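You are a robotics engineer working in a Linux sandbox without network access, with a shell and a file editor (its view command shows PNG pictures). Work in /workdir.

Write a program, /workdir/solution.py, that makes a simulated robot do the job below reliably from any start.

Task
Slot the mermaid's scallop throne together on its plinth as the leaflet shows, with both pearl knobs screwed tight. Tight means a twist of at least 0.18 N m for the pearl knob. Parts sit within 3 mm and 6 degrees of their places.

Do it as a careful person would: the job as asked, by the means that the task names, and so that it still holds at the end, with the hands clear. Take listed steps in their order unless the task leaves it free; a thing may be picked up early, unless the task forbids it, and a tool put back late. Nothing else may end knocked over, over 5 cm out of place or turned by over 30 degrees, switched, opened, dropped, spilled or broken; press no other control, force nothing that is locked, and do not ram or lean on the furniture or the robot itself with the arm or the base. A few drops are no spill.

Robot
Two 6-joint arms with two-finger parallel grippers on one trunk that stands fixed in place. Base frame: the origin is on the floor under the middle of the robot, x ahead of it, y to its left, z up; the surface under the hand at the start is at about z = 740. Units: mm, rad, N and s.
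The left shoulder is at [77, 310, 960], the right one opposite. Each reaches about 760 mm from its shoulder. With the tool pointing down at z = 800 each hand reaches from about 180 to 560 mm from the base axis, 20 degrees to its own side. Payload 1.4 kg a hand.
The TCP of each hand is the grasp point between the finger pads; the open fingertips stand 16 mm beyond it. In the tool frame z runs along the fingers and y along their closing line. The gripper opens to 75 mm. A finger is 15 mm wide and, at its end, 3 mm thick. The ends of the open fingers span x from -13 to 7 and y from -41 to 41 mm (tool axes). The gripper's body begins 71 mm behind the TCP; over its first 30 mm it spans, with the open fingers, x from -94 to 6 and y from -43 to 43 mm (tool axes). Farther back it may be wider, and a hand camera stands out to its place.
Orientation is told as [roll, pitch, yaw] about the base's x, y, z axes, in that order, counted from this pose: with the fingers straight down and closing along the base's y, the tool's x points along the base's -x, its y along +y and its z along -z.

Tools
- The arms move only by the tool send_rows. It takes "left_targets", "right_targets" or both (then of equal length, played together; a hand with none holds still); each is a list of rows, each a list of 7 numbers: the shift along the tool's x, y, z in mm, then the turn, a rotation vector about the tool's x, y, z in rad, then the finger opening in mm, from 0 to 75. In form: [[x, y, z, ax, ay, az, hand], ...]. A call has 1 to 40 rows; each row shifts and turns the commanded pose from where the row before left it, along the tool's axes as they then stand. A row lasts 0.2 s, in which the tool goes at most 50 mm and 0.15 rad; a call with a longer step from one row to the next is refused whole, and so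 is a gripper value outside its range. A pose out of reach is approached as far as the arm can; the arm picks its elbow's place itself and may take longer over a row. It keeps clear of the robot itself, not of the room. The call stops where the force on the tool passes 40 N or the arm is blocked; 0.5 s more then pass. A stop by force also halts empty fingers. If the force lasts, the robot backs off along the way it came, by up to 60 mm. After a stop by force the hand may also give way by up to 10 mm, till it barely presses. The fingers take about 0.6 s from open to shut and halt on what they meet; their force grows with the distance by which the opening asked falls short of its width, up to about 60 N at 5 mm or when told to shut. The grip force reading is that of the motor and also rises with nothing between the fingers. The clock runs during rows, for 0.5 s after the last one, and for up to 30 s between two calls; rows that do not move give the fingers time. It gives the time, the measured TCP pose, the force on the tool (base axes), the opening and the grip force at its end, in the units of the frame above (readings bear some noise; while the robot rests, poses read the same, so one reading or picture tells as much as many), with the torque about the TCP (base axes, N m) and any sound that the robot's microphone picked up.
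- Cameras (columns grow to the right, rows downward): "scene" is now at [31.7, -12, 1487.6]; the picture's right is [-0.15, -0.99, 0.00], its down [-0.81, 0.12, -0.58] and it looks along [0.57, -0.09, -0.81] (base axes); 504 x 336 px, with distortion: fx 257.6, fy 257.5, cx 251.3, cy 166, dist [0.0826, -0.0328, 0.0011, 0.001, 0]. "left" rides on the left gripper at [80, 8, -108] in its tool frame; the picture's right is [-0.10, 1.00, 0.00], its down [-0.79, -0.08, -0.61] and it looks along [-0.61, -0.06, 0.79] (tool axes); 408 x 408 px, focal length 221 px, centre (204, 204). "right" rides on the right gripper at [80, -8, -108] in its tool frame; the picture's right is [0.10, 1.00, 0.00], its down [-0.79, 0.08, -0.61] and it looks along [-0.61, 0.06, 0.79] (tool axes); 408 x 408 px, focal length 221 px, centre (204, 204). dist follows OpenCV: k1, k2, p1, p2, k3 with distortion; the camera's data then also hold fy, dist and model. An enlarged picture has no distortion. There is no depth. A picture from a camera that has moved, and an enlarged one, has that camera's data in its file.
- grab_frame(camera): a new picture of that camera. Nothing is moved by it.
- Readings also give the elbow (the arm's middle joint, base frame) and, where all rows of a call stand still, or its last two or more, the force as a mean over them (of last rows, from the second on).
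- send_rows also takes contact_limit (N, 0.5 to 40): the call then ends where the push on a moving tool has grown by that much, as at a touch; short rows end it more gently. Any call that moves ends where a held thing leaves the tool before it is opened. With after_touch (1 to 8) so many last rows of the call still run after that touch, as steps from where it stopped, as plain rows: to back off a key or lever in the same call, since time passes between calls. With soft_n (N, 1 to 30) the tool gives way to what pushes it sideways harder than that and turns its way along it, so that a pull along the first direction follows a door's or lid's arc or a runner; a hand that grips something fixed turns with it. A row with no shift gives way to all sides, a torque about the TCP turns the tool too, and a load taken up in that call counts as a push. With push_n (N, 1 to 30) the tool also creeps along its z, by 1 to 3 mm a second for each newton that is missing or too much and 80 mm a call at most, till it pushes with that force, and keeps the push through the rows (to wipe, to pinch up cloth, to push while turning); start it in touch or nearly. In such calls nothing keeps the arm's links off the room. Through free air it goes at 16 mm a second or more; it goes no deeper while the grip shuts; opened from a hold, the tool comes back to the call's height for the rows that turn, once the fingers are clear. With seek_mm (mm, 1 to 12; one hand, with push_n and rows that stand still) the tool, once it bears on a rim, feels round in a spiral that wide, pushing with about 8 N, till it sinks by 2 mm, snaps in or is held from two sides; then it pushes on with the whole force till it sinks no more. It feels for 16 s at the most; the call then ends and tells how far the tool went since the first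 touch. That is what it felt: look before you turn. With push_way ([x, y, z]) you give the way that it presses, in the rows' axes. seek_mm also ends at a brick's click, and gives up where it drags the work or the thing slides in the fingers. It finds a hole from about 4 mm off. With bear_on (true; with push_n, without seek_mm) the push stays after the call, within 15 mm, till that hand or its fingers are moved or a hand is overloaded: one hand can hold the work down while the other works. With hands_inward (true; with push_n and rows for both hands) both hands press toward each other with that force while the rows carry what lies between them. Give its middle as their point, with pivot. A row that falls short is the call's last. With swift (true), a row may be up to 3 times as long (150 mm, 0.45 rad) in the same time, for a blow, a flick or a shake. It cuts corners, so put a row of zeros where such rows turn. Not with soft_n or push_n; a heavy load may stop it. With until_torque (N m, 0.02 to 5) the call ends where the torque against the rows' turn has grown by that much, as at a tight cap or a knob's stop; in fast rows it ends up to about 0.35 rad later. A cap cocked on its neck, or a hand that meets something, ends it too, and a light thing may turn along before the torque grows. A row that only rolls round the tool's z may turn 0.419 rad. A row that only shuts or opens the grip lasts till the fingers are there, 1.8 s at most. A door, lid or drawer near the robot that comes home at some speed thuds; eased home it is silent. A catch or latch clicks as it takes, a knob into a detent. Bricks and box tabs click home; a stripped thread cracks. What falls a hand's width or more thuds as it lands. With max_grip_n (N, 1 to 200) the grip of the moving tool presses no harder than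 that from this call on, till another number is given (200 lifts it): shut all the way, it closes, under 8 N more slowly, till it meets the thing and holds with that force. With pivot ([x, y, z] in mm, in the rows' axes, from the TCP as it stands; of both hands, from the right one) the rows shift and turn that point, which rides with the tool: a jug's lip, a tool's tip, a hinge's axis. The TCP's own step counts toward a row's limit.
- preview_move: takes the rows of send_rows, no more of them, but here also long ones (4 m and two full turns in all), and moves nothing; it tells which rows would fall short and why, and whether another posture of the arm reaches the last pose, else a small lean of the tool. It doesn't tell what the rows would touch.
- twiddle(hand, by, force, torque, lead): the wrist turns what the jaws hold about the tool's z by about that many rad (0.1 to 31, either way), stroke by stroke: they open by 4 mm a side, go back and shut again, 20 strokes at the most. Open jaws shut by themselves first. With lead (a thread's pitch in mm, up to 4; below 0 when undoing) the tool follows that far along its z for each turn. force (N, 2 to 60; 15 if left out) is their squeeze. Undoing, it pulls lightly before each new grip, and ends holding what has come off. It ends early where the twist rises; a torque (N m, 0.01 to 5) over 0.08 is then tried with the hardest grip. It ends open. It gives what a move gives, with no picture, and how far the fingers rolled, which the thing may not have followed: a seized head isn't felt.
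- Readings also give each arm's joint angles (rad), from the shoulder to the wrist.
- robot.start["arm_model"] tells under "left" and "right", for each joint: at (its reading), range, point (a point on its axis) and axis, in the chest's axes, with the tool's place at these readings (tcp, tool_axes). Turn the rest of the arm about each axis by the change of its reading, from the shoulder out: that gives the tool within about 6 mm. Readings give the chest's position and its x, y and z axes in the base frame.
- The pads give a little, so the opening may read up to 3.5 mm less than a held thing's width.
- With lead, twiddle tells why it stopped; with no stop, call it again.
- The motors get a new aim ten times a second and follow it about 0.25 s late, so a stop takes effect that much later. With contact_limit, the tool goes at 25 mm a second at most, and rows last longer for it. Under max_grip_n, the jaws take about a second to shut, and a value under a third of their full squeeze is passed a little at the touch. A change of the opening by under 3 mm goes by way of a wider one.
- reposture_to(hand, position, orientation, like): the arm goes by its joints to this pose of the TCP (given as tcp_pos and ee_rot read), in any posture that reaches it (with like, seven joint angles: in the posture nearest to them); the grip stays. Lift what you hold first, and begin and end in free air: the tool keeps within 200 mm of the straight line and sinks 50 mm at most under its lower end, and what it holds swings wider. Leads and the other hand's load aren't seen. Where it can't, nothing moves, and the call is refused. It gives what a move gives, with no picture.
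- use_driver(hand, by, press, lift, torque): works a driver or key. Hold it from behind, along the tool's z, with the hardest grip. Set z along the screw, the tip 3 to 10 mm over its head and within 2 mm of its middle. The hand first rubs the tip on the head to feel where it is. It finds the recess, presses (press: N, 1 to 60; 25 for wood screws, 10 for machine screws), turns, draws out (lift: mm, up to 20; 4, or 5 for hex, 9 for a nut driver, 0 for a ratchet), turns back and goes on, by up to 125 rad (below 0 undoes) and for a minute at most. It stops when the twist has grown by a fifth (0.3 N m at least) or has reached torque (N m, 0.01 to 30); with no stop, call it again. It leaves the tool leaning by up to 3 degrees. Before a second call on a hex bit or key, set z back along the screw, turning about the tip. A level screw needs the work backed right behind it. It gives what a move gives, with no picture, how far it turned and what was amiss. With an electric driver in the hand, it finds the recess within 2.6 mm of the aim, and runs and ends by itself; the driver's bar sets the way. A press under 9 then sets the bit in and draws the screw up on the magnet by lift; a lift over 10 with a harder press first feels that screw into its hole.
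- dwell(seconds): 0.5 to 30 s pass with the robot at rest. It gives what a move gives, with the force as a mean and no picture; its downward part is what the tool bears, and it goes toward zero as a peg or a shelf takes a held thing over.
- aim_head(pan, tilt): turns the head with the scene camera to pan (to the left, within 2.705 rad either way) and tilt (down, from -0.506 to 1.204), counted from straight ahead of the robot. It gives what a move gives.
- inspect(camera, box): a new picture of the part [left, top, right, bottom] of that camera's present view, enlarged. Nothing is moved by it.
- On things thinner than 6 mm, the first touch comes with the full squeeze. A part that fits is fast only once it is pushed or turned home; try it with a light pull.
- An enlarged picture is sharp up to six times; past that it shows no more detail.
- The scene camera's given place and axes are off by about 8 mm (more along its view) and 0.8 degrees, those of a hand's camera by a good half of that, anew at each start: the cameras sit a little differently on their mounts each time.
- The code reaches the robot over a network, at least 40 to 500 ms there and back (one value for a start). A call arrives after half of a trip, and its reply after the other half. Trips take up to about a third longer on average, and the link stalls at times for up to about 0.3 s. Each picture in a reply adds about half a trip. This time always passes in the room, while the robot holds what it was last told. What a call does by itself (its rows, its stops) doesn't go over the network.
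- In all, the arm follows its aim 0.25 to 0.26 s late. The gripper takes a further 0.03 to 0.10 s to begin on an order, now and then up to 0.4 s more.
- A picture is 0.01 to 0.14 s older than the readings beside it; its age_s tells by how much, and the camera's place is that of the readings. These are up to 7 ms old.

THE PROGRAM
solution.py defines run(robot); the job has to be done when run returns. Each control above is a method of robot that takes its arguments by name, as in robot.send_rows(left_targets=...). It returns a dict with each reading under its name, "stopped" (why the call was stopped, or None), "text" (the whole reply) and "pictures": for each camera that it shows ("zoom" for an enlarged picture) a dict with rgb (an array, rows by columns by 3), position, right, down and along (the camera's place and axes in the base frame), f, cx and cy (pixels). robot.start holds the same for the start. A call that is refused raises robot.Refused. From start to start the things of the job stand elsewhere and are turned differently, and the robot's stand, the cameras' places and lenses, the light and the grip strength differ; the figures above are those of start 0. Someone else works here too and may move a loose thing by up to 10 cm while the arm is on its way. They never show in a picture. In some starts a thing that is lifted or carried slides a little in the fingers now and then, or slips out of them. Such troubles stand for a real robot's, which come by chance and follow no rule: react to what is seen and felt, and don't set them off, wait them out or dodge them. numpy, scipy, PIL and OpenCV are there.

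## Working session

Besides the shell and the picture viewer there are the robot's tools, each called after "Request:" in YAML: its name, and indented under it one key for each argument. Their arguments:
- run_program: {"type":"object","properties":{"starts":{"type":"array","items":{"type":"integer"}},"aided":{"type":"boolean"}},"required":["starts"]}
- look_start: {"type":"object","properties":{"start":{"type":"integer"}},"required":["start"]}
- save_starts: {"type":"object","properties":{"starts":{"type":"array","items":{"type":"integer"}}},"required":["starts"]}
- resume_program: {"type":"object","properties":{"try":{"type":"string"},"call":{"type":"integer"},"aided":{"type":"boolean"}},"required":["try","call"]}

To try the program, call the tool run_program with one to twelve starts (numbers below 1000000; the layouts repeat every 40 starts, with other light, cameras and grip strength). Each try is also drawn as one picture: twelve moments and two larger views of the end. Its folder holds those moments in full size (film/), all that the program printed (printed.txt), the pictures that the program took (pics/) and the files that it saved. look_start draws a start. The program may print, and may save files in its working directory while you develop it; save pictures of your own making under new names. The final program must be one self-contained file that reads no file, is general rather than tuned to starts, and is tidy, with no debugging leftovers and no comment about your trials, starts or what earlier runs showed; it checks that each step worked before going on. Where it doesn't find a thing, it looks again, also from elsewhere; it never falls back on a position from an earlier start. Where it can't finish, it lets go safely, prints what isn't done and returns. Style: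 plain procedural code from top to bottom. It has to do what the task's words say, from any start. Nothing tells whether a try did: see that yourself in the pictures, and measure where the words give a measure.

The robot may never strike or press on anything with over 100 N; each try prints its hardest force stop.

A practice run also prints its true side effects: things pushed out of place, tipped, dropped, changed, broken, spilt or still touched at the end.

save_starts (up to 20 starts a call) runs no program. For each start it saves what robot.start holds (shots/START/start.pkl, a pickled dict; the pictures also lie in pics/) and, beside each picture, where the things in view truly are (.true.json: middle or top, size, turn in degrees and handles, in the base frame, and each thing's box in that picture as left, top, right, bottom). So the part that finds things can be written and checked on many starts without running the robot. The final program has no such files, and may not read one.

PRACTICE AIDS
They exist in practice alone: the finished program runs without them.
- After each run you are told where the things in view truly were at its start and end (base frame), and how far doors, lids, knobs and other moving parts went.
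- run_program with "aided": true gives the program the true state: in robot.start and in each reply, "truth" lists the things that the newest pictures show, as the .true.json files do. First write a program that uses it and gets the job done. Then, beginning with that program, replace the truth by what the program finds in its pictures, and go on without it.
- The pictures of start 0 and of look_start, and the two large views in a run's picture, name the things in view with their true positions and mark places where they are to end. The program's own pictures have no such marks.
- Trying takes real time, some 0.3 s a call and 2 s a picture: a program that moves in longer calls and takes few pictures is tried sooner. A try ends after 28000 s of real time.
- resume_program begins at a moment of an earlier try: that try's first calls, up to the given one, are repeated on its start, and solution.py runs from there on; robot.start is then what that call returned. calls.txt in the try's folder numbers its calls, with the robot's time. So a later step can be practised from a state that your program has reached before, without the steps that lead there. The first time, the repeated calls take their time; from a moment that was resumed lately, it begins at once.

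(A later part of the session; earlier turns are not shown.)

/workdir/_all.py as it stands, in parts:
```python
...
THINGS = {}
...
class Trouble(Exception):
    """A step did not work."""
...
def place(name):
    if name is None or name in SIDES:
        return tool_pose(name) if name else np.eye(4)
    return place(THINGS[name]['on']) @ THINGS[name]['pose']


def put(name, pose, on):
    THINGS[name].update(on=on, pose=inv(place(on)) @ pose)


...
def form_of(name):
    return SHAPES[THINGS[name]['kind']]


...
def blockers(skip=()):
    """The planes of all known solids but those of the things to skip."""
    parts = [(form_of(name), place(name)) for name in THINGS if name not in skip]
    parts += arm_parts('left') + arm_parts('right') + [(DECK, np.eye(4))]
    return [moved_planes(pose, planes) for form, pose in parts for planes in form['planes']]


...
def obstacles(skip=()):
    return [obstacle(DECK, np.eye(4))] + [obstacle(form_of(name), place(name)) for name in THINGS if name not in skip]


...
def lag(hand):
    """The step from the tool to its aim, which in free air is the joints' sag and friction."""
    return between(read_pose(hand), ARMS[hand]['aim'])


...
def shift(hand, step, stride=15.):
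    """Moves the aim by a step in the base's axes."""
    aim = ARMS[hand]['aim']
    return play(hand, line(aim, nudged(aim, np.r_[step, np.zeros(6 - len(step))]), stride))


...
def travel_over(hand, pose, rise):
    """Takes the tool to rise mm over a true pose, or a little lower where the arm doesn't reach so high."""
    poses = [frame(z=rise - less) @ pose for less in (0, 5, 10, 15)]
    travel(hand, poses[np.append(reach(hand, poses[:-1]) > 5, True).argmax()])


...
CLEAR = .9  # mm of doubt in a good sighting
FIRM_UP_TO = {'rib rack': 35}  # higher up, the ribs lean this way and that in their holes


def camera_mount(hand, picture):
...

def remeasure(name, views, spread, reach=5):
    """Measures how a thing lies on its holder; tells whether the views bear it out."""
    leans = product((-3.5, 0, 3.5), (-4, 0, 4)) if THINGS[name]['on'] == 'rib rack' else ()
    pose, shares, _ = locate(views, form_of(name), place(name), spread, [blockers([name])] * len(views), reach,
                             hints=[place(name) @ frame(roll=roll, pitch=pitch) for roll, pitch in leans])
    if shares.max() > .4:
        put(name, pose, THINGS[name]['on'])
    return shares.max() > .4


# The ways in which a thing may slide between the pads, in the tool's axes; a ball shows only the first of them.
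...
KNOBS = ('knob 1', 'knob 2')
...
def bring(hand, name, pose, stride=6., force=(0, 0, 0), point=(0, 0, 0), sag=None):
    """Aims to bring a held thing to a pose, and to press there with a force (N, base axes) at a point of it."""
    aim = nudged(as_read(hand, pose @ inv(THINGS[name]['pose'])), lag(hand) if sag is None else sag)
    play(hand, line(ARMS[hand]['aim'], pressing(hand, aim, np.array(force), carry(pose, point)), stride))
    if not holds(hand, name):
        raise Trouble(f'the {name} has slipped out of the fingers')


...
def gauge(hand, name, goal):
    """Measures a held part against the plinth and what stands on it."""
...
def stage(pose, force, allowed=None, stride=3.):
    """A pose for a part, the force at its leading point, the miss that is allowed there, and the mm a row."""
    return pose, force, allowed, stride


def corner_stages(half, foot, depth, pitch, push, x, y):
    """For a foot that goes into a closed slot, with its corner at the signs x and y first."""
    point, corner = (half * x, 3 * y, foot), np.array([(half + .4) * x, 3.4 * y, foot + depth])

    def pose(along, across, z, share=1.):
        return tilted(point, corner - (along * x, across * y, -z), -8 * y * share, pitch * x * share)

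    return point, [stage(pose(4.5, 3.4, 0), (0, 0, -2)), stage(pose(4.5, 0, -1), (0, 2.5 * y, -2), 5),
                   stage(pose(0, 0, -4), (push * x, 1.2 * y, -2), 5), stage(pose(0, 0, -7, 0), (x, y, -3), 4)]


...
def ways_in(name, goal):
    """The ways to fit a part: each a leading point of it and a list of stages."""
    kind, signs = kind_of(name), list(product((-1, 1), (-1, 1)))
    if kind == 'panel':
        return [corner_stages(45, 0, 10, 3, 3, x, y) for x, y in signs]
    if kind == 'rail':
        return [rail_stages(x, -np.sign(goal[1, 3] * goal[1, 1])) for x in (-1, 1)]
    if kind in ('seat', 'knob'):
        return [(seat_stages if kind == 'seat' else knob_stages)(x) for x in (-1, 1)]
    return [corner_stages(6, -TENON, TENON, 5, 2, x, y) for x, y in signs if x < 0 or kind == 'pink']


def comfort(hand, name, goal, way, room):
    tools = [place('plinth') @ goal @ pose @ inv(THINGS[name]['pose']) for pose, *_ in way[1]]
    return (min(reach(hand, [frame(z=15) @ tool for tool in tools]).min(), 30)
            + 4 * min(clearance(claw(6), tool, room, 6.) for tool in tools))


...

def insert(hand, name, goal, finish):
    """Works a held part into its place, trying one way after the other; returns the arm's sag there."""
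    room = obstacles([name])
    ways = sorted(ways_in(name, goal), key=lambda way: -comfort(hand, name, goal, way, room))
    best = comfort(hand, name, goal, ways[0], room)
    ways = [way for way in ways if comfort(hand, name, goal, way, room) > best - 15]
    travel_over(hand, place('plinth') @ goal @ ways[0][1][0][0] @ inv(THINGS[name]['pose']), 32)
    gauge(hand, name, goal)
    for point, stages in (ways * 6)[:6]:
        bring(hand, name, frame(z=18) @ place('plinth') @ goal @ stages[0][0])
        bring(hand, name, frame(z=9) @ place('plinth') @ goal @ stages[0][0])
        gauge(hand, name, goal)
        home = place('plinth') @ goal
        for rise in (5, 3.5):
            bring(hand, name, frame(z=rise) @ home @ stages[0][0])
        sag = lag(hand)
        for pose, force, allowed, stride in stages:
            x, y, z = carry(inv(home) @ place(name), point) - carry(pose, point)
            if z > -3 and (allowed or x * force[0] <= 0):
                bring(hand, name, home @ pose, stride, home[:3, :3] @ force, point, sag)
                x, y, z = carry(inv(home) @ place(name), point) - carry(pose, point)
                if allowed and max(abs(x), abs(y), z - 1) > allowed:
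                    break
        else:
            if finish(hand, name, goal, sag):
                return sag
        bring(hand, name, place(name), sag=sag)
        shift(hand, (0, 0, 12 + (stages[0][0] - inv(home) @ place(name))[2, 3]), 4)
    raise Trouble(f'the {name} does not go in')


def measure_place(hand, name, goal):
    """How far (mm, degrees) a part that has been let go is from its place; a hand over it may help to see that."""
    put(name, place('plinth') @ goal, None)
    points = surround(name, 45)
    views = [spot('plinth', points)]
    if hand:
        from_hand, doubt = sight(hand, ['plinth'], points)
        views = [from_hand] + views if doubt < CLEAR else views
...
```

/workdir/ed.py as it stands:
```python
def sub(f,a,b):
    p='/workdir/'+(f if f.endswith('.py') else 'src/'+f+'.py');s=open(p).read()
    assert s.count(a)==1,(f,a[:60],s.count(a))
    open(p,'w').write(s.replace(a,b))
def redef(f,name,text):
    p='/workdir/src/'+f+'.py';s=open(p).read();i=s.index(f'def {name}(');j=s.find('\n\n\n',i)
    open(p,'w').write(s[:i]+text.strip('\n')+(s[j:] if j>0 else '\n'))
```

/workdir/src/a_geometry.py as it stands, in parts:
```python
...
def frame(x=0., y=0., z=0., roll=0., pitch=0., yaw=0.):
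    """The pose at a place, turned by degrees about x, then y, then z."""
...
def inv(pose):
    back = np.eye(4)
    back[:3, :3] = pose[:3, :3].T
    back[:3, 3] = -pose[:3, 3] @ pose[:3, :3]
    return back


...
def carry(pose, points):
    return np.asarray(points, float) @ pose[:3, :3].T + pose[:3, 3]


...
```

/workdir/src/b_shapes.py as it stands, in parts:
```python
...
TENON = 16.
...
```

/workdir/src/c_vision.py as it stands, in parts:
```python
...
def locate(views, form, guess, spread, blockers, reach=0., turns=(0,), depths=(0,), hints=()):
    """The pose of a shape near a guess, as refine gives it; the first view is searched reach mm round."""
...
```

```bash
cd /workdir && grep -n "STEP" runs/039_start45/log.txt | head -30; awk '/STEP 17/,/STEP 19/' runs/039_start45/log.txt | cut -c1-170 | head -120
```

```text
10:STEP 0 arrange
70:STEP 1 lay_ready cushion
72:STEP 2 fit panel 1
110:STEP 3 fit panel 2
148:STEP 4 fit rail 1
191:STEP 5 fit rail 2
230:STEP 6 fit seat
265:STEP 7 fit knob 1
292:STEP 8 run_down knob 1
313:STEP 9 fit knob 2
340:STEP 10 run_down knob 2
359:STEP 11 tighten knob 2
411:STEP 12 tighten knob 1
462:STEP 13 tighten knob 2
475:STEP 14 check_seat
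481:STEP 15 lay_ready cushion
494:STEP 16 fit purple 1
532:STEP 17 fit purple 2
571:STEP 18 fit orange 1
628:STEP 19 fit orange 2
795:STEP 20 fit yellow 1
878:STEP 21 fit yellow 2
1086:STEP 22 fit pink 1
1142:STEP 23 fit cushion
1170:STEP 24 centre_cushion
1172:STEP 25 check_throne
STEP 17 fit purple 2
TAKE [1022s #583] purple 2 left tilt 20 reach [59.3]
    travel [1029s #584] right [-6.2  4.  -1.6  0.1 -0.3 -0.7]
    travel [1034s #585] left [-1.1  1.  -3.   0.1  0.1  0.2]
    spot rib rack share [80]  [440.1 155.4] -125.5
    sight left True 0.35 share [68] sd [0.1 0.1 0.1 0.1 0.1 0. ] err [19.4  9.7 -2.7] [0.6 1.7 1.7] 
    remeasure purple 2 True share [86 97]  [ 0.2  0.2  0.  -0.3 -0.2 -0.2] o52
   at grip [1039s #591] [ 0.3 -0.3 -0.  -0.3 -0.1 -0. ]
     bring 593 F [0. 0. 0.] want [0. 0. 0.] miss [-2.2 -0.4  0.1] ang [-0.   1.  -0.1] lag [-0.2  0.2 -3.1]
     wiggled [-0.1  0.6 30.3  0.2  0.2  0.1]
   taken [1046s #594] width 5.0 lag [-0.3  2.   2.2] z 52.6
    travel [1055s #595] left [ 0.   1.5 -5.  -0.2 -0.2 -0.3]
    spot plinth share [91]  [421.9 -88.6] -82.5
    sight left True 0.23 share [73] sd [0.2 0.2 0.2 0.1 0.1 0.1] err [20.   9.5 -6.2] [1.5 2.2 1.4] 
    in_hand purple 2 [73. 91.] [ 0.2 -0.  -0.6 -0.  -0.1  0.2] o53
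   gauged [1055s #597] [ 5.1 -1.5 53.1] [-8.1 -5.1 -0.6]
     bring 598 F [0. 0. 0.] want [ 2.7 -0.8 34.7] miss [-0.5  1.8 -0.2] ang [-8.1 -5.3 -0.6] lag [ 1.  -0.5 -4.9]
     bring 599 F [0. 0. 0.] want [ 2.7 -0.8 25.7] miss [-0.3 -0.3 -1.3] ang [-8.  -5.  -0.3] lag [ 0.8 -0.2 -3.6]
    spot plinth share [91]  [421.9 -88.5] -82.5
    sight left True 0.2 share [79] sd [0.2 0.2 0.2 0.1 0.1 0.1] err [19.7  9.4 -6. ] [1.6 2.3 1.3] 
    in_hand purple 2 [72. 95.] [ 0.1 -0.2 -0.2 -0.1 -0.   0.1] o54
   gauged [1059s #601] [ 1.9 -0.9 24.7] [-8.  -5.1 -0.5]
     bring 602 F [0. 0. 0.] want [ 2.7 -0.8 21.7] miss [ 0.5  0.7 -1.7] ang [-8.  -5.3 -0.5] lag [ 1.4 -0.3 -2.1]
     bring 603 F [0. 0. 0.] want [ 2.7 -0.8 20.2] miss [ 0.4  0.4 -1.2] ang [-7.7 -5.  -0.4] lag [ 1.6 -0.6 -0.9]
     bring 604 F [-0. -0. -2.] want [-1.9 -0.   0. ] miss [0.3 1.8 0.1] ang [-7.6 -5.  -0.1] lag [-2.7  3.5 -9.8]
     bring 605 F [ 0.   2.5 -2. ] want [-1.9  3.4 -1. ] miss [-1.5  3.1  0.8] ang [-7.2 -4.6 -0.5] lag [-21.9   4.6 -15.6]
     bring 606 F [-2.   1.2 -2. ] want [-6.4  3.4 -4. ] miss [-2.9  3.3  3.5] ang [-7.2 -4.2 -0.6] lag [ -8.  -10.5 -11. ]
     bring 607 F [-1.  1. -3.] want [-6.4  3.4 -7. ] miss [-1.1  3.3 -4.7] ang [0.5 0.  0.1] lag [-9.6  0.1 -8.3]
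     wiggled [ 0.7  2.6 -0.6  0.6  0.2  0.1]
    spot plinth share [91]  [421.9 -88.5] -82.5
    sight left True 0.17 share [73] sd [0.2 0.1 0.2 0.1 0.1 0.1] err [20.6  9.4 -4.3] [1.2 2.2 1.4] 
    in_hand purple 2 [53. 94.] [ 0.   0.2 -0.1  0.  -0.3 -0.2] o55
   gauged [1074s #610] [0.1 0.3 0.9] [0.5 0.8 0.4]
     bring 611 F [0. 0. 0.] want [0.1 0.3 0.9] miss [-0.6 -1.4  1.9] ang [0.5 1.3 0.6] lag [ 0.3 -0.6 -2.5]
    spot plinth share [93]  [421.8 -88.6] -82.5
    sight left True 0.2 share [80] sd [0.2 0.2 0.2 0.1 0.1 0. ] err [19.8  9.1 -6.2] [1.5 2.5 1.5] 
    remeasure purple 2 True share [78 95]  [0.2 0.4 0.8 0.9 2.9 0.7] o56
PLACED [1080s #615] purple 2 [0.2 0.4 0.8] [0.9 2.9 0.7] 
== state 18 [1080s #615] real 1502
STEP 18 fit orange 1
DRAG [1080s #615] rib rack from [440.1 155.4] -125 to [465.7 201. ] -125
    travel [1090s #616] left [ 0.4 -0.2  0.8 -0.   0.3  0.3]
    spot rib rack share [79]  [440.1 155.3] -125.5
    sight left True 0.39 share [67] sd [0.1 0.1 0.2 0.  0.  0. ] err [17.   4.5 -2.5] [0.3 2.1 1.5] 
    remeasure yellow 2 True share [61 87]  [-0.1  0.4  0.1 -0.5 -0.1  0.3] o57
   at grip [1096s #621] [-0.6 -0.4 -0.1  0.2 -0.1 -0.3]
    travel [1110s #629] left [ 0.7  2.2  1.3  0.1  0.  -0.1]
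   dragged [1110s #630] [458.2 188.7] -130 o58
TAKE [1110s #630] orange 1 right tilt 45 reach [39.1]
    travel [1120s #631] right [ 2.2  2.1  5.4 -0.1  1.1 -0.1]
    spot rib rack share [72]  [458.3 188.8] -129.9
    sight right True 0.65 share [58] sd [0.1 0.1 0.3 0.1 0.1 0.1] err [ 23.2  -7.8 -18.4] [-4.   2.3 -0.6] 
    remeasure orange 1 True share [97 87]  [ 0.1 -0.1 -0.   1.6 -0.2 -0.2] o59
   at grip [1126s #639] [ 2.2  0.7  0.9 -0.1 -0.  -0.2]
     bring 641 F [0. 0. 0.] want [0. 0. 0.] miss [-0.3  1.  -0.3] ang [ 0.7  0.3 -0.1] lag [-1.4 -4.2 -4.8]
     wiggled [ 4.4 -1.  24.2 -0.  -1.2  0.1]
   taken [1133s #643] width 5.0 lag [ 0.8 -2.9  6. ] z 46.4
    travel [1139s #644] right [-5.5 -4.2 -2.2  0.1  0.5  0. ]
    spot plinth share [94]  [421.7 -88.5] -82.5
    sight right True 0.2 share [72] sd [0.1 0.1 0.2 0.  0.1 0. ] err [20.4  0.2 -9.7] [-2.2  4.3  0.4] 
    in_hand orange 1 [67. 94.] [ 0.4  0.1 -0.7  0.4  0.7  0.1] o60
   gauged [1139s #646] [ 0.6  3.7 54.3] [ 8.3 -6.   0. ]
     bring 647 F [0. 0. 0.] want [ 2.6  0.8 34.7] miss [-0.7 -1.4  1.1] ang [ 7.9 -4.9  0.7] lag [-1.7 -3.8 -7. ]
     bring 648 F [0. 0. 0.] want [ 2.6  0.8 25.7] miss [-0.7 -0.2 -2.2] ang [ 8.  -4.9  0.3] lag [-1.5 -4.5 -4.8]
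    spot plinth share [94]  [421.7 -88.5] -82.5
    sight right True 0.21 share [68] sd [0.1 0.1 0.2 0.  0.1 0.1] err [ 20.4   0.8 -10.2] [-2.1  4.3  0.5] 
    in_hand orange 1 [81. 85.] [-0.2 -0.2  0.  -0.4  0.1  0.1] o61
   gauged [1143s #650] [ 1.3  0.4 22.1] [ 7.6 -5.   0.6]
     bring 651 F [0. 0. 0.] want [ 2.7  0.8 21.7] miss [-0.1 -0.1  0.8] ang [ 7.6 -5.   0.5] lag [-1.9 -4.7 -5.5]
     bring 652 F [0. 0. 0.] want [ 2.7  0.8 20.2] miss [ 0.7 -1.7 -4. ] ang [ 7.7 -4.8  0.4] lag [-0.8 -3.6 -1.3]
     bring 653 F [ 0.  0. -2.] want [-1.9 -0.   0. ] miss [ 0.6 -3.3 -1.8] ang [ 7.3 -5.2 -0. ] lag [-3.9 -7.4 -8.5]
     bring 654 F [-0.  -2.5 -2. ] want [-1.9 -3.4 -1. ] miss [ 0.1 -5.  -1.6] ang [ 6.9 -5.2 -0.2] lag [-25.5  -8.2 -15.6]
     bring 655 F [0. 0. 0.] want [ 2.8 -7.4 14.1] miss [-0.2  3.   1.7] ang [ 7.7 -5.1 -0.4] lag [-2.6 -4.  -3.1]
     bring 657 F [0. 0. 0.] want [ 2.6 -0.7 34.7] miss [0.7 2.5 4.3] ang [-7.1 -5.2 -0.3] lag [-2.4 -3.8 -3.5]
     bring 658 F [0. 0. 0.] want [ 2.6 -0.7 25.7] miss [-0.  -0.6  2.3] ang [-8.2 -5.1 -0.2] lag [-2.1 -4.  -5.7]
    spot plinth share [94]  [421.8 -88.6] -82.5
    sight right True 0.18 share [68] sd [0.1 0.1 0.2 0.  0.  0. ] err [20.4  0.2 -5. ] [-2.7  4.1  0.9] 
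    in_hand orange 1 [79. 95.] [ 0.5  0.1  0.   0.5 -0.5 -0.2] o62
   gauged [1156s #660] [ 2.9 -1.9 28.3] [-7.7 -5.1 -0.2]
     bring 661 F [0. 0. 0.] want [ 2.7 -0.7 21.7] miss [ 0.6 -0.7 -0.3] ang [-7.9 -5.1 -0.6] lag [-1.1 -3.5 -5.6]
     bring 662 F [0. 0. 0.] want [ 2.7 -0.7 20.2] miss [-0.7 -1.1 -0.7] ang [-8.3 -4.7 -0.5] lag [-0.3 -3.7 -4.6]
     bring 663 F [ 0.  0. -2.] want [-1.9  0.   0. ] miss [-0.5 -1.3 -0.5] ang [-8.5 -5.1 -0.4] lag [ -1.1  -8.3 -11.4]
     bring 664 F [-0.   2.5 -2. ] want [-1.9  3.4 -1. ] miss [ 1.6  3.9 -0.3] ang [-7.5 -5.1 -0.4] lag [16.7 -5.1 -8.3]
     bring 665 F [-2.   1.2 -2. ] want [-6.4  3.4 -4. ] miss [-2.   1.4  2.6] ang [-7.8 -4.5 -0.1] lag [ 5.3  3.5 -9. ]
     bring 666 F [-1.  1. -3.] want [-6.4  3.4 -7. ] miss [ 0.4  0.7 -7.9] ang [-0.9 -0.5  0.3] lag [-0.6 -5.4 -5.1]
     wiggled [ 1.4 -1.1 -1.4 -0.9 -0.6 -0.2]
    spot plinth share [92]  [421.8 -88.5] -82.5
    sight right True 0.18 share [62] sd [0.1 0.1 0.2 0.  0.1 0. ] err [21.8  1.1 -4.3] [-2.1  4.1  0.6] 
    in_hand orange 1 [83. 99.] [ 0.1  0.   0.1 -0.3 -0.5  0.2] o63
   gauged [1171s #669] [ 0.2 -0.   0.6] [-1.  -0.  -0.3]
     bring 670 F [0. 0. 0.] want [ 0.2 -0.   0.6] miss [-2.5  1.4  2.2] ang [-0.8  0.5 -0.2] lag [-1.1 -5.7 -6.5]
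    spot plinth share [93]  [421.8 -88.5] -82.5
    sight right True 0.21 share [69] sd [0.1 0.1 0.2 0.  0.1 0. ] err [21.4  0.2 -6.1] [-2.7  4.2  0.6] 
    remeasure orange 1 True share [81 95]  [ 0.6  0.6  0.3 -0.1  2.4  0.4] o64
PLACED [1177s #674] orange 1 [0.6 0.6 0.3] [-0.1  2.4  0.4] 
== state 19 [1177s #674] real 1616
STEP 19 fit orange 2
```

```bash
cd /workdir && awk '/STEP 21/,/STEP 22/' runs/039_start45/log.txt | grep -v "spot\|sight\|F \[0. 0. 0.\] want \[ *-*[0-9.]* *-*[0-9.]* *[23][1-9]" | cut -c1-150 | head -120
```

```text
STEP 21 fit yellow 2
TAKE [1502s #899] yellow 2 left tilt 30 reach [82.3]
    travel [1509s #900] right [-7.   3.4  0.5 -0.1  0.3 -0.6]
    travel [1512s #901] left [-3.1 -1.9  1.1  0.4  0.5 -0.3]
    remeasure yellow 2 True share [83 93]  [-0.8  0.4 -0.3 -2.4 -0.3  0.4] o90
   at grip [1517s #906] [ 0.4 -1.1 -0.6  0.2  0.  -0.1]
     bring 908 F [0. 0. 0.] want [0. 0. 0.] miss [-0.3 -0.8 -0.4] ang [-0.2  0.3  0. ] lag [-3.3  0.7  0.3]
     wiggled [-2.1 -2.  32.  -0.5  0.2  0.1]
   taken [1523s #909] width 4.9 lag [-4.3 -1.2  3.9] z 54.2
    travel [1533s #910] left [ 0.6  2.9 -1.7  0.1 -0.5  0. ]
    in_hand yellow 2 [74. 92.] [-0.3 -0.1 -0.3  0.  -0.3 -0.4] o91
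   gauged [1533s #912] [ 3.5 -2.7 50.4] [-7.5 -4.5  0. ]
    in_hand yellow 2 [76. 91.] [-0.1  0.1  0.2  0.1  0.1 -0.1] o92
   gauged [1537s #916] [ 1.3 -1.4 25. ] [-7.9 -5.3 -0.4]
     bring 918 F [0. 0. 0.] want [ 2.7 -0.8 20.2] miss [-0.6 -0.5  2.6] ang [-8.3 -4.8 -0.4] lag [-3.1 -1.7  1.6]
     bring 919 F [-0. -0. -2.] want [-1.9  0.   0. ] miss [ 3.1  4.  -1.9] ang [-7.4 -5.6 -0.5] lag [-6.3  1.7 -7.9]
     bring 920 F [ 0.   2.5 -2. ] want [-1.9  3.4 -1. ] miss [ 0.9  5.1 -0.9] ang [-6.8 -5.1 -0.5] lag [-28.7   1.8 -15.1]
     bring 921 F [0. 0. 0.] want [ 3.6  7.4 14.8] miss [ 1.8 -3.9  1.6] ang [-7.1 -5.1 -0.2] lag [-6.2 -3.9  0. ]
    in_hand yellow 2 [78. 91.] [-0.  -0.   0.1 -0.1  0.   0.2] o93
   gauged [1550s #926] [ 2.5  2.3 22.1] [-7.9 -5.2 -0.6]
     bring 928 F [0. 0. 0.] want [ 2.7 -0.8 20.2] miss [-0.6 -1.   0.2] ang [-8.3 -5.1 -0.2] lag [-0.9 -1.1 -0.2]
     bring 929 F [-0. -0. -2.] want [-1.9  0.   0. ] miss [ 3.   1.4 -2.7] ang [-7.3 -5.6 -0.3] lag [-6.5  1.9 -8.8]
     bring 930 F [ 0.   2.5 -2. ] want [-1.9  3.4 -1. ] miss [ 0.4  5.5 -1.5] ang [-6.6 -4.8 -0.3] lag [-26.2   2.3 -16.2]
     bring 931 F [0. 0. 0.] want [ 3.1  7.8 14.2] miss [ 0.  -4.2  0.8] ang [-6.9 -4.8 -0.1] lag [-4.6 -1.6 -1. ]
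    in_hand yellow 2 [83. 93.] [ 0.  -0.1 -0.3 -0.   0.   0.1] o94
   gauged [1563s #936] [ 5.7  1.4 19.6] [-7.3 -5.8 -0.4]
     bring 938 F [0. 0. 0.] want [ 2.7 -0.8 20.2] miss [-0.5 -0.5  2.2] ang [-8.3 -4.8 -0.7] lag [-3.6 -1.9  2.2]
     bring 939 F [-0. -0. -2.] want [-1.9  0.   0. ] miss [ 2.3  2.4 -1.9] ang [-7.5 -5.3 -0.2] lag [-8.   1.5 -7.2]
     bring 940 F [ 0.   2.5 -2. ] want [-1.9  3.4 -1. ] miss [ 0.3  4.4 -0.3] ang [-7.1 -5.  -0.1] lag [-29.1   2.1 -15.1]
     bring 941 F [-2.   1.2 -2. ] want [-6.4  3.4 -4. ] miss [-3.3  3.   2.8] ang [-7.6 -4.2 -0.4] lag [-15.6 -13.4  -7.2]
     bring 942 F [-1.  1. -3.] want [-6.4  3.4 -7. ] miss [-2.3  2.   5.9] ang [-0.1  0.5  0.4] lag [-16.9  -1.  -18.4]
     bring 943 F [0. 0. 0.] want [-2.5  2.5 14.9] miss [ 0.9 -1.8  1.2] ang [-0.2  0.4  0.8] lag [-5.  -2.7  0.8]
    in_hand yellow 2 [77. 91.] [ 0.1  0.1  0.   0.1 -0.1 -0. ] o95
   gauged [1582s #948] [ 4.6  0.1 23.1] [-7.6 -5.7 -0.1]
     bring 950 F [0. 0. 0.] want [ 2.7 -0.8 20.2] miss [-0.9 -0.8  0.9] ang [-8.3 -4.8 -0.4] lag [-3.7 -2.   2.2]
     bring 951 F [-0. -0. -2.] want [-1.9 -0.   0. ] miss [ 3.   3.4 -1.5] ang [-7.5 -5.5 -0.6] lag [-7.2  1.2 -7.6]
     bring 952 F [ 0.   2.5 -2. ] want [-1.9  3.4 -1. ] miss [0.6 4.6 0.1] ang [-7.1 -5.  -0.4] lag [-29.2   1.8 -15.6]
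     bring 953 F [-2.   1.2 -2. ] want [-6.4  3.4 -4. ] miss [-11.5  10.3   3.3] ang [-7.  -3.4 -1.5] lag [-11.   -6.3  -7.5]
     bring 954 F [0. 0. 0.] want [-12.9  12.5  15.9] miss [ 1.  -0.4  0.9] ang [-7.  -3.3 -1.6] lag [-3.9 -3.1  1.3]
    in_hand yellow 2 [78. 92.] [-0.2 -0.   0.  -0.   0.2  0. ] o96
   gauged [1596s #959] [ 5.3  2.3 22.3] [-7.6 -5.8 -0.7]
     bring 961 F [0. 0. 0.] want [ 2.7 -0.8 20.2] miss [ 1.8 -0.6 -0.9] ang [-7.9 -5.2 -0.1] lag [-2.8 -2.8  3.5]
     bring 962 F [-0. -0. -2.] want [-1.9  0.   0. ] miss [ 2.2  2.5 -0.8] ang [-7.5 -5.4 -0.5] lag [-7.3  0.9 -7.2]
     bring 963 F [ 0.   2.5 -2. ] want [-1.9  3.4 -1. ] miss [-0.4  5.4  0.3] ang [-6.7 -4.8 -0.5] lag [-28.3   1.6 -14.6]
     bring 964 F [0. 0. 0.] want [ 2.3  7.7 16. ] miss [-2.  -1.4  4.3] ang [-7.  -4.4 -0.5] lag [-3.9 -1.7 -0.8]
    in_hand yellow 2 [77. 92.] [ 0.1 -0.1  0.2 -0.1 -0.1 -0. ] o97
   gauged [1609s #969] [ 2.7  0.3 23.3] [-7.9 -5.1 -0.4]
     bring 971 F [0. 0. 0.] want [ 2.7 -0.8 20.2] miss [ 1.   0.5 -2.9] ang [-7.8 -5.1 -0.4] lag [-2.1 -1.2  0.4]
     bring 972 F [-0. -0. -2.] want [-1.9 -0.   0. ] miss [ 1.3  1.1 -0.6] ang [-7.8 -5.  -0.2] lag [ -7.2   2.6 -10.1]
     bring 973 F [ 0.   2.5 -2. ] want [-1.9  3.4 -1. ] miss [-1.7  5.2  0.2] ang [-7.1 -4.5 -0.3] lag [-26.9   3.8 -17.3]
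     bring 974 F [0. 0. 0.] want [ 1.1  7.6 15.9] miss [ 1.2 -2.6  1.5] ang [-7.5 -4.8 -0.1] lag [-3.9 -2.1 -1.2]
Trouble: the yellow 2 does not go in
LOOK [1620s #975]
== state trouble975 [1620s #975] real 2270
    travel [1630s #979] left [-4.2  4.3  4.1 -0.1  0.1  0. ]
    travel [1639s #984] left [ 1.5  4.2 -4.3  0.2 -0.3  0. ]
    in_hand yellow 2 [72. 84.] [-0.3  0.   0.   0.1 -0.1 -0.2] o98
   gauged [1639s #986] [ 5.  -4.1 52.4] [-7.7 -4.6 -0.4]
    in_hand yellow 2 [75. 88.] [ 0.4  0.  -0.1  0.   0.1  0.1] o99
   gauged [1642s #990] [ 5.  -1.7 21.4] [-7.9 -5.4 -0.2]
     bring 992 F [0. 0. 0.] want [ 2.7 -0.8 20.2] miss [-0.6  0.2  2.1] ang [-8.2 -4.8 -0.4] lag [-3.6 -2.1  3.1]
     bring 993 F [-0. -0. -2.] want [-1.9  0.   0. ] miss [ 2.9  3.5 -2.1] ang [-7.5 -5.3 -0.5] lag [-7.   0.8 -6.1]
     bring 994 F [ 0.   2.5 -2. ] want [-1.9  3.4 -1. ] miss [ 1.1  4.5 -0.9] ang [-7.3 -4.7 -0.4] lag [-28.9   0.5 -13.6]
     bring 995 F [-2.   1.2 -2. ] want [-6.4  3.4 -4. ] miss [-12.4  13.6   2.3] ang [-6.1 -2.8 -1.6] lag [-9.4 -6.5 -5.3]
     bring 996 F [0. 0. 0.] want [-13.7  15.6  14.8] miss [ 0.4 -2.1  0.6] ang [-6.2 -2.3 -1.5] lag [-5.3 -3.5  2.7]
    in_hand yellow 2 [78. 92.] [-0.2  0.  -0.2 -0.1  0.  -0.1] o100
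   gauged [1657s #1001] [ 4.4  3.1 20.5] [-7.8 -5.7 -0.5]
     bring 1003 F [0. 0. 0.] want [ 2.7 -0.8 20.2] miss [-0.  -2.6  0.3] ang [-8.3 -5.  -0.1] lag [-3.3 -2.4  2. ]
     bring 1004 F [-0. -0. -2.] want [-1.9  0.   0. ] miss [ 1.8  0.6 -1.6] ang [-7.6 -5.3 -0.2] lag [-9.2  1.4 -7.7]
     bring 1005 F [ 0.   2.5 -2. ] want [-1.9  3.4 -1. ] miss [-0.1  5.6 -0.9] ang [-6.7 -4.9 -0.7] lag [-28.8   1.7 -14.6]
     bring 1006 F [0. 0. 0.] want [ 2.5  7.8 14.8] miss [-2.  -3.   2.2] ang [-7.  -4.4 -0.5] lag [-5.8 -1.5 -0.1]
    in_hand yellow 2 [75. 89.] [ 0.1  0.   0.1  0.   0.1 -0.2] o101
   gauged [1670s #1011] [ 3.8 -1.  29.6] [-7.8 -5.4 -0.2]
     bring 1013 F [0. 0. 0.] want [ 2.7 -0.8 20.2] miss [ 1.  -0.9 -3.3] ang [-7.9 -5.2 -0.2] lag [-3.7 -2.7  4. ]
     bring 1014 F [-0. -0. -2.] want [-1.9  0.   0. ] miss [ 1.   1.5 -0.6] ang [-7.9 -5.2 -0.3] lag [-8.4  1.7 -6.7]
     bring 1015 F [ 0.   2.5 -2. ] want [-1.9  3.4 -1. ] miss [-0.8  5.2  0.6] ang [-7.3 -4.6 -0.7] lag [-28.5   1.6 -14.1]
     bring 1016 F [0. 0. 0.] want [ 2.   7.6 16.3] miss [ 0.4 -2.9  1.7] ang [-7.9 -4.5 -0.6] lag [-5.5 -3.5  2.4]
    in_hand yellow 2 [77. 92.] [ 0.1 -0.  -0.1 -0.  -0.1  0. ] o102
   gauged [1682s #1021] [ 1.  -0.4 29.6] [-8.1 -4.8 -0.7]
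     bring 1023 F [0. 0. 0.] want [ 2.7 -0.8 20.2] miss [ 0.5 -0.4 -1. ] ang [-8.  -5.2 -0.4] lag [-4.3 -2.1  0. ]
     bring 1024 F [-0. -0. -2.] want [-1.9 -0.   0. ] miss [ 1.9  1.  -0.8] ang [-7.8 -5.  -0.1] lag [ -9.5   1.  -10.2]
     bring 1025 F [ 0.   2.5 -2. ] want [-1.9  3.4 -1. ] miss [-1.3  5.3  0.3] ang [-7.  -4.8 -0.4] lag [-29.2   3.1 -17.6]
     bring 1026 F [0. 0. 0.] want [ 1.4  7.7 16. ] miss [ 1.  -3.7  1.4] ang [-7.3 -4.8  0.2] lag [-7.1 -3.4 -1.4]
    in_hand yellow 2 [77. 91.] [ 0.   0.1 -0.   0.1 -0.2  0.1] o103
   gauged [1695s #1031] [ 3.9 -0.  28.1] [-7.8 -5.3 -0.2]
     bring 1033 F [0. 0. 0.] want [ 2.7 -0.8 20.2] miss [ 1.2 -0.6 -2.7] ang [-8.  -5.  -0.6] lag [-4.5 -3.1  2.3]
     bring 1034 F [-0. -0. -2.] want [-1.9  0.   0. ] miss [ 0.1  2.2 -0. ] ang [-7.8 -5.1 -0.2] lag [-8.7  1.9 -8.8]
     bring 1035 F [ 0.   2.5 -2. ] want [-1.9  3.4 -1. ] miss [-0.6  4.4  0.6] ang [-7.  -4.9 -0.1] lag [-30.1   1.4 -15.8]
     bring 1036 F [-2.   1.2 -2. ] want [-6.4  3.4 -4. ] miss [-3.1  3.4  3.6] ang [-7.6 -4.2 -0.5] lag [-16.2 -14.9  -7.8]
     bring 1037 F [-1.  1. -3.] want [-6.4  3.4 -7. ] miss [-2.8  2.3  6.5] ang [0.3 0.6 0.1] lag [-18.4  -2.1 -18.6]
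     bring 1038 F [0. 0. 0.] want [-3.   2.6 15.4] miss [ 0.3 -2.2  1.8] ang [0.  0.5 0.5] lag [-6.  -3.5  0.3]
    in_hand yellow 2 [81. 89.] [-0.  -0.   0.  -0.   0.1  0.1] o104
   gauged [1713s #1043] [ 3.5 -0.9 24.2] [-7.7 -5.2 -0.4]
     bring 1045 F [0. 0. 0.] want [ 2.7 -0.8 20.2] miss [-0.3 -0.6  0.5] ang [-8.1 -5.  -0.3] lag [-5.2 -3.3  2.9]
     bring 1046 F [-0. -0. -2.] want [-1.9 -0.   0. ] miss [ 1.5  1.1 -1.5] ang [-8.1 -5.3 -0.4] lag [-9.9  0.7 -6.9]
     bring 1047 F [ 0.   2.5 -2. ] want [-1.9  3.4 -1. ] miss [ 0.1  4.4 -0.6] ang [-7.4 -4.8 -0.5] lag [-30.4   0.5 -14. ]
     bring 1048 F [-2.   1.2 -2. ] want [-6.4  3.4 -4. ] miss [-3.   2.7  3. ] ang [-7.6 -4.3 -0.8] lag [-17.7 -15.2  -6.7]
     bring 1049 F [-1.  1. -3.] want [-6.4  3.4 -7. ] miss [-2.   2.3  6.6] ang [-0.3  0.4  0.1] lag [-18.1  -2.5 -18.4]
     bring 1050 F [0. 0. 0.] want [-2.2  2.8 15.5] miss [ 0.7 -1.5  1.2] ang [-0.7  0.6  0.2] lag [-5.8 -4.3  1.7]
Trouble: the yellow 2 does not go in
LOOK [1728s #1051]
== state trouble1051 [1728s #1051] real 2423
    travel [1738s #1055] left [-5.6  6.5  8.2  0.1 -0.1 -0. ]
    travel [1747s #1060] left [-1.7 -2.7 -4.2 -0.1 -0.1 -0.1]
    in_hand yellow 2 [71. 89.] [ 0.3  0.  -0.5  0.1  0.1 -0.1] o105
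   gauged [1747s #1062] [ 1.4  2.4 54. ] [-8.1 -4.7 -0.3]
    in_hand yellow 2 [78. 88.] [-0.3 -0.1  0.5 -0.  -0.1 -0. ] o106
   gauged [1751s #1066] [ 2.8  0.2 25.9] [-7.7 -5.3 -0.4]
     bring 1068 F [0. 0. 0.] want [ 2.7 -0.8 20.2] miss [ 0.1 -0.5 -0.2] ang [-7.9 -4.8 -0.6] lag [ 2.1 -0.5  3. ]
     bring 1069 F [-0. -0. -2.] want [-1.9  0.   0. ] miss [ 1.6  2.7 -1.7] ang [-7.8 -5.3 -0. ] lag [-1.3  3.9 -6.8]
     bring 1070 F [ 0.   2.5 -2. ] want [-1.9  3.4 -1. ] miss [-0.3  5.9 -0.7] ang [-7.  -4.9 -0.1] lag [-22.1   3.9 -14.3]
     bring 1071 F [0. 0. 0.] want [ 2.4  8.3 15. ] miss [-0.1 -2.4  4.8] ang [-7.6 -4.8  0.2] lag [ 0.9 -0.7 -1.9]
    in_hand yellow 2 [77. 91.] [ 0.1 -0.  -0.  -0.1  0.   0.1] o107
   gauged [1763s #1076] [ 3.4 -0.1 25.7] [-8.  -5.1 -0.5]
     bring 1078 F [0. 0. 0.] want [ 2.7 -0.8 20.2] miss [-0.8 -0.4 -0.7] ang [-8.1 -5.  -0.5] lag [ 2.6  1.4 -4.5]
     bring 1079 F [-0. -0. -2.] want [-1.9  0.   0. ] miss [-0.6  1.4 -0.8] ang [-8.  -4.8 -0.3] lag [ -1.9   6.7 -14.7]
     bring 1080 F [ 0.   2.5 -2. ] want [-1.9  3.4 -1. ] miss [-2.9  2.8  0.1] ang [-7.5 -4.1 -0.6] lag [-23.9   6.7 -21.7]
     bring 1081 F [-2.   1.2 -2. ] want [-6.4  3.4 -4. ] miss [-3.8  3.4  3.7] ang [-7.6 -3.9 -0.6] lag [ -8.9  -9.7 -14.7]
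     bring 1082 F [-1.  1. -3.] want [-6.4  3.4 -7. ] miss [-1.9  2.1 -7.3] ang [ 0.2 -0.1 -0.2] lag [-11.3   3.4 -11.9]
     wiggled [-0.5  0.7  0.   0.1  0.5  0. ]
```

```bash
cd /workdir && cat > e50.py <<'EOF'
from ed import *
# 1, 3: remeasure
redef('h_sight','remeasure','''
def remeasure(name, views, spread, reach=5):
    """Measures how a thing lies on its holder; tells whether the views bear it out."""
    hints = [place(name) @ frame(roll=roll, pitch=pitch) for roll, pitch in LEANS.get(THINGS[name]['on'], ())]
    pose, shares, _ = locate(views, form_of(name), place(name), spread, [blockers([name])] * len(views), reach, hints=hints)
    found = shares.max() > (.26 if name in KNOBS else .4)
    if found:
        put(name, pose, THINGS[name]['on'])
    return found
''')
sub('h_sight',"""FIRM_UP_TO = {'rib rack': 35}  # higher up, the ribs lean this way and that in their holes
""","""FIRM_UP_TO = {'rib rack': 35}  # higher up, the ribs lean this way and that in their holes
LEANS = {'rib rack': list(product((-3.5, 0, 3.5), (-4, 0, 4))), 'plate rack': list(product((-9, -6, -3, 3, 6, 9), (0,)))}
""")
# 4: ribs
sub('k_fit','''def corner_stages(half, foot, depth, pitch, push, x, y):
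    """For a foot that goes into a closed slot, with its corner at the signs x and y first."""''','''def corner_stages(half, foot, depth, pitch, push, inside, x, y):
    """For a foot that goes into a closed slot; its corner at the signs x and y lands so far inside of the slot's."""''')
sub('k_fit','''    return point, [stage(pose(4.5, 3.4, 0), (0, 0, -2)), stage(pose(4.5, 0, -1), (0, 2.5 * y, -2), 5),''','''    return point, [stage(pose(*inside, 0), (0, 0, -2)), stage(pose(inside[0], 0, -1), (0, 2.5 * y, -2), 5),''')
sub('k_fit','corner_stages(45, 0, 10, 3, 3, x, y)','corner_stages(45, 0, 10, 3, 3, (4.5, 3.4), x, y)')
sub('k_fit',"""    return [corner_stages(6, -TENON, TENON, 5, 2, x, y) for x, y in signs if x < 0 or kind == 'pink']""","""    if kind == 'pink':
        return [corner_stages(6, -TENON, TENON, 5, 2, (2.5, 4.2), x, y) for x, y in signs]
    return [corner_stages(6, -TENON, TENON, 7, 2, (2.8, 4.2), -1, y) for y in (-1, 1)]""")
redef('k_fit','insert','''
def insert(hand, name, goal, finish):
    """Works a held part into its place, trying one way after the other; returns the arm's sag there.

    When a way is tried again, it makes up for how far off the part landed before.
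    """
    room = obstacles([name])
    ways = sorted(ways_in(name, goal), key=lambda way: -comfort(hand, name, goal, way, room))
    best = comfort(hand, name, goal, ways[0], room)
    ways = [(*way, np.zeros(2)) for way in ways if comfort(hand, name, goal, way, room) > best - 15]
    travel_over(hand, place('plinth') @ goal @ ways[0][1][0][0] @ inv(THINGS[name]['pose']), 32)
    gauge(hand, name, goal)
    for point, (landing, *stages), offset in (ways * 6)[:6]:
        first = frame(*offset) @ landing[0]
        for rise in (18, 9):
            bring(hand, name, frame(z=rise) @ place('plinth') @ goal @ first)
        gauge(hand, name, goal)
        home = place('plinth') @ goal
        for rise in (5, 3.5):
            bring(hand, name, frame(z=rise) @ home @ first)
        sag = lag(hand)
        bring(hand, name, home @ first, 3, landing[1], point, sag)
        landed = carry(inv(home) @ place(name), point) - carry(landing[0], point)
        offset[:] = (offset - .6 * landed[:2]).clip(-2.5, 2.5)
        for pose, force, allowed, stride in stages:
            x, y, z = carry(inv(home) @ place(name), point) - carry(pose, point)
            if z > -3 and (allowed or x * force[0] <= 0):
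                bring(hand, name, home @ pose, stride, home[:3, :3] @ force, point, sag)
                x, y, z = carry(inv(home) @ place(name), point) - carry(pose, point)
                if allowed and max(abs(x), abs(y), z - 1) > allowed:
                    break
        else:
            if finish(hand, name, goal, sag):
                return sag
        bring(hand, name, place(name), sag=sag)
        shift(hand, (0, 0, 12 + (first - inv(home) @ place(name))[2, 3]), 4)
    raise Trouble(f'the {name} does not go in')
''')
EOF
python3 e50.py; sed -n 1,169p src/c_vision.py | sed -n 110,169p
```

```text
    maps = np.array([((xx * np.cos(a) ** 2 + xy * np.sin(2 * a) + yy * np.sin(a) ** 2) / (size ** 2 + 1e-6)) ** 6
                     * size / (size + 4) for a in np.arange(12) * np.pi / 12], np.float32)
    view[blur] = np.array([cv2.GaussianBlur(layer, (0, 0), blur) for layer in maps - maps.mean(0)])
    return view[blur]


def sweep(view, trials, reach, stride, count):
    """Slides each trial (edge points, pose) over the picture by up to reach pixels; returns the best poses."""
    half = int(np.ceil(reach / stride))
    margin = 2 * half * stride
    maps = np.pad(direction_maps(view, max(1., .7 * stride)), ((0, 0), (margin, margin), (margin, margin)))
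    windows = sliding_window_view(maps, (margin + 1, margin + 1), (1, 2))[..., ::stride, ::stride]
    peaks = []
    for edges, pose in trials:
        edges = edges[::len(edges) // 300 + 1]
        pixels, normals, local, _ = edge_pixels(view, edges, pose)
        corners = np.round(pixels).astype(int) + half * stride
        near = (corners >= 0).all(1) & (corners < windows.shape[2:0:-1]).all(1)
        if near.sum() < 5:
            continue
        ways = np.round(np.arctan2(normals[near, 1], normals[near, 0]) * 12 / np.pi).astype(int) % 12
        votes = windows[ways, corners[near, 1], corners[near, 0]].sum(0) / len(edges)
        rows, columns = np.nonzero(votes == cv2.dilate(votes, np.ones((5, 5))))
        for k in np.argsort(-votes[rows, columns])[:count]:
            shift = np.array([columns[k] - half, rows[k] - half, 0]) * stride * np.median(local[near, 2]) / view['focal']
            peaks.append((votes[rows[k], columns[k]], frame(*view['pose'][:3, :3] @ shift) @ pose))
    best = []
    for _, pose in sorted(peaks, key=lambda peak: -peak[0]):
        if len(best) < count and all(np.any(np.array(gap(pose, other)) > (3, 3)) for other in best):
            best.append(pose)
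    return best


def locate(views, form, guess, spread, blockers, reach=0., turns=(0,), depths=(0,), hints=()):
    """The pose of a shape near a guess, as refine gives it; the first view is searched reach mm round."""
    edge_sets = [seen_edges(view, form, guess, blocking) for view, blocking in zip(views, blockers)]
    starts = [guess, *hints]
    if reach and len(edge_sets[0]):
        view = views[0]
        middle = carry(guess, edge_sets[0][:, :3].mean(0))
        sight = middle - view['pose'][:3, 3]
        distance = np.linalg.norm(sight)
        sight /= distance
        trials = [(edge_sets[0], frame(*middle) @ from_step(np.r_[sight * depth, sight * np.radians(turn)])
                   @ frame(*-middle) @ guess) for turn in turns for depth in depths]
        pixels = reach * view['focal'] / distance
        starts += sweep(view, trials, pixels, int(pixels // 25) + 1, 4)
    fits = [refine(views, edge_sets, start, guess, spread) for start in starts]
    counts, usual = [len(edges) for edges in edge_sets], (np.array(spread) + .3) * np.r_[1, 1, 1, np.radians((1, 1, 1))]
    return max(fits, key=lambda fit: fit[1] @ counts - ((to_step(inv(guess) @ fit[0]) / usual) ** 2).sum() / 6)


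def support(view, edges, poses):
    """How well the view bears out the edge points at each of many poses that differ little."""
    _, normals, _, inside = edge_pixels(view, edges, poses[len(poses) // 2])
    ways = np.round(np.arctan2(normals[inside, 1], normals[inside, 0]) * 12 / np.pi).astype(int) % 12
    local = (inv(view['pose']) @ poses)[:, :3] @ np.c_[edges[inside, :3], np.ones(inside.sum())].T
    x, y = np.round(local[:, :2] / local[:, 2:] * view['focal'] + view['centre'][:, None]).astype(int).transpose(1, 0, 2)
    maps = direction_maps(view, 1.5)
    return maps[ways, y.clip(0, maps.shape[1] - 1), x.clip(0, maps.shape[2] - 1)].sum(1)
```

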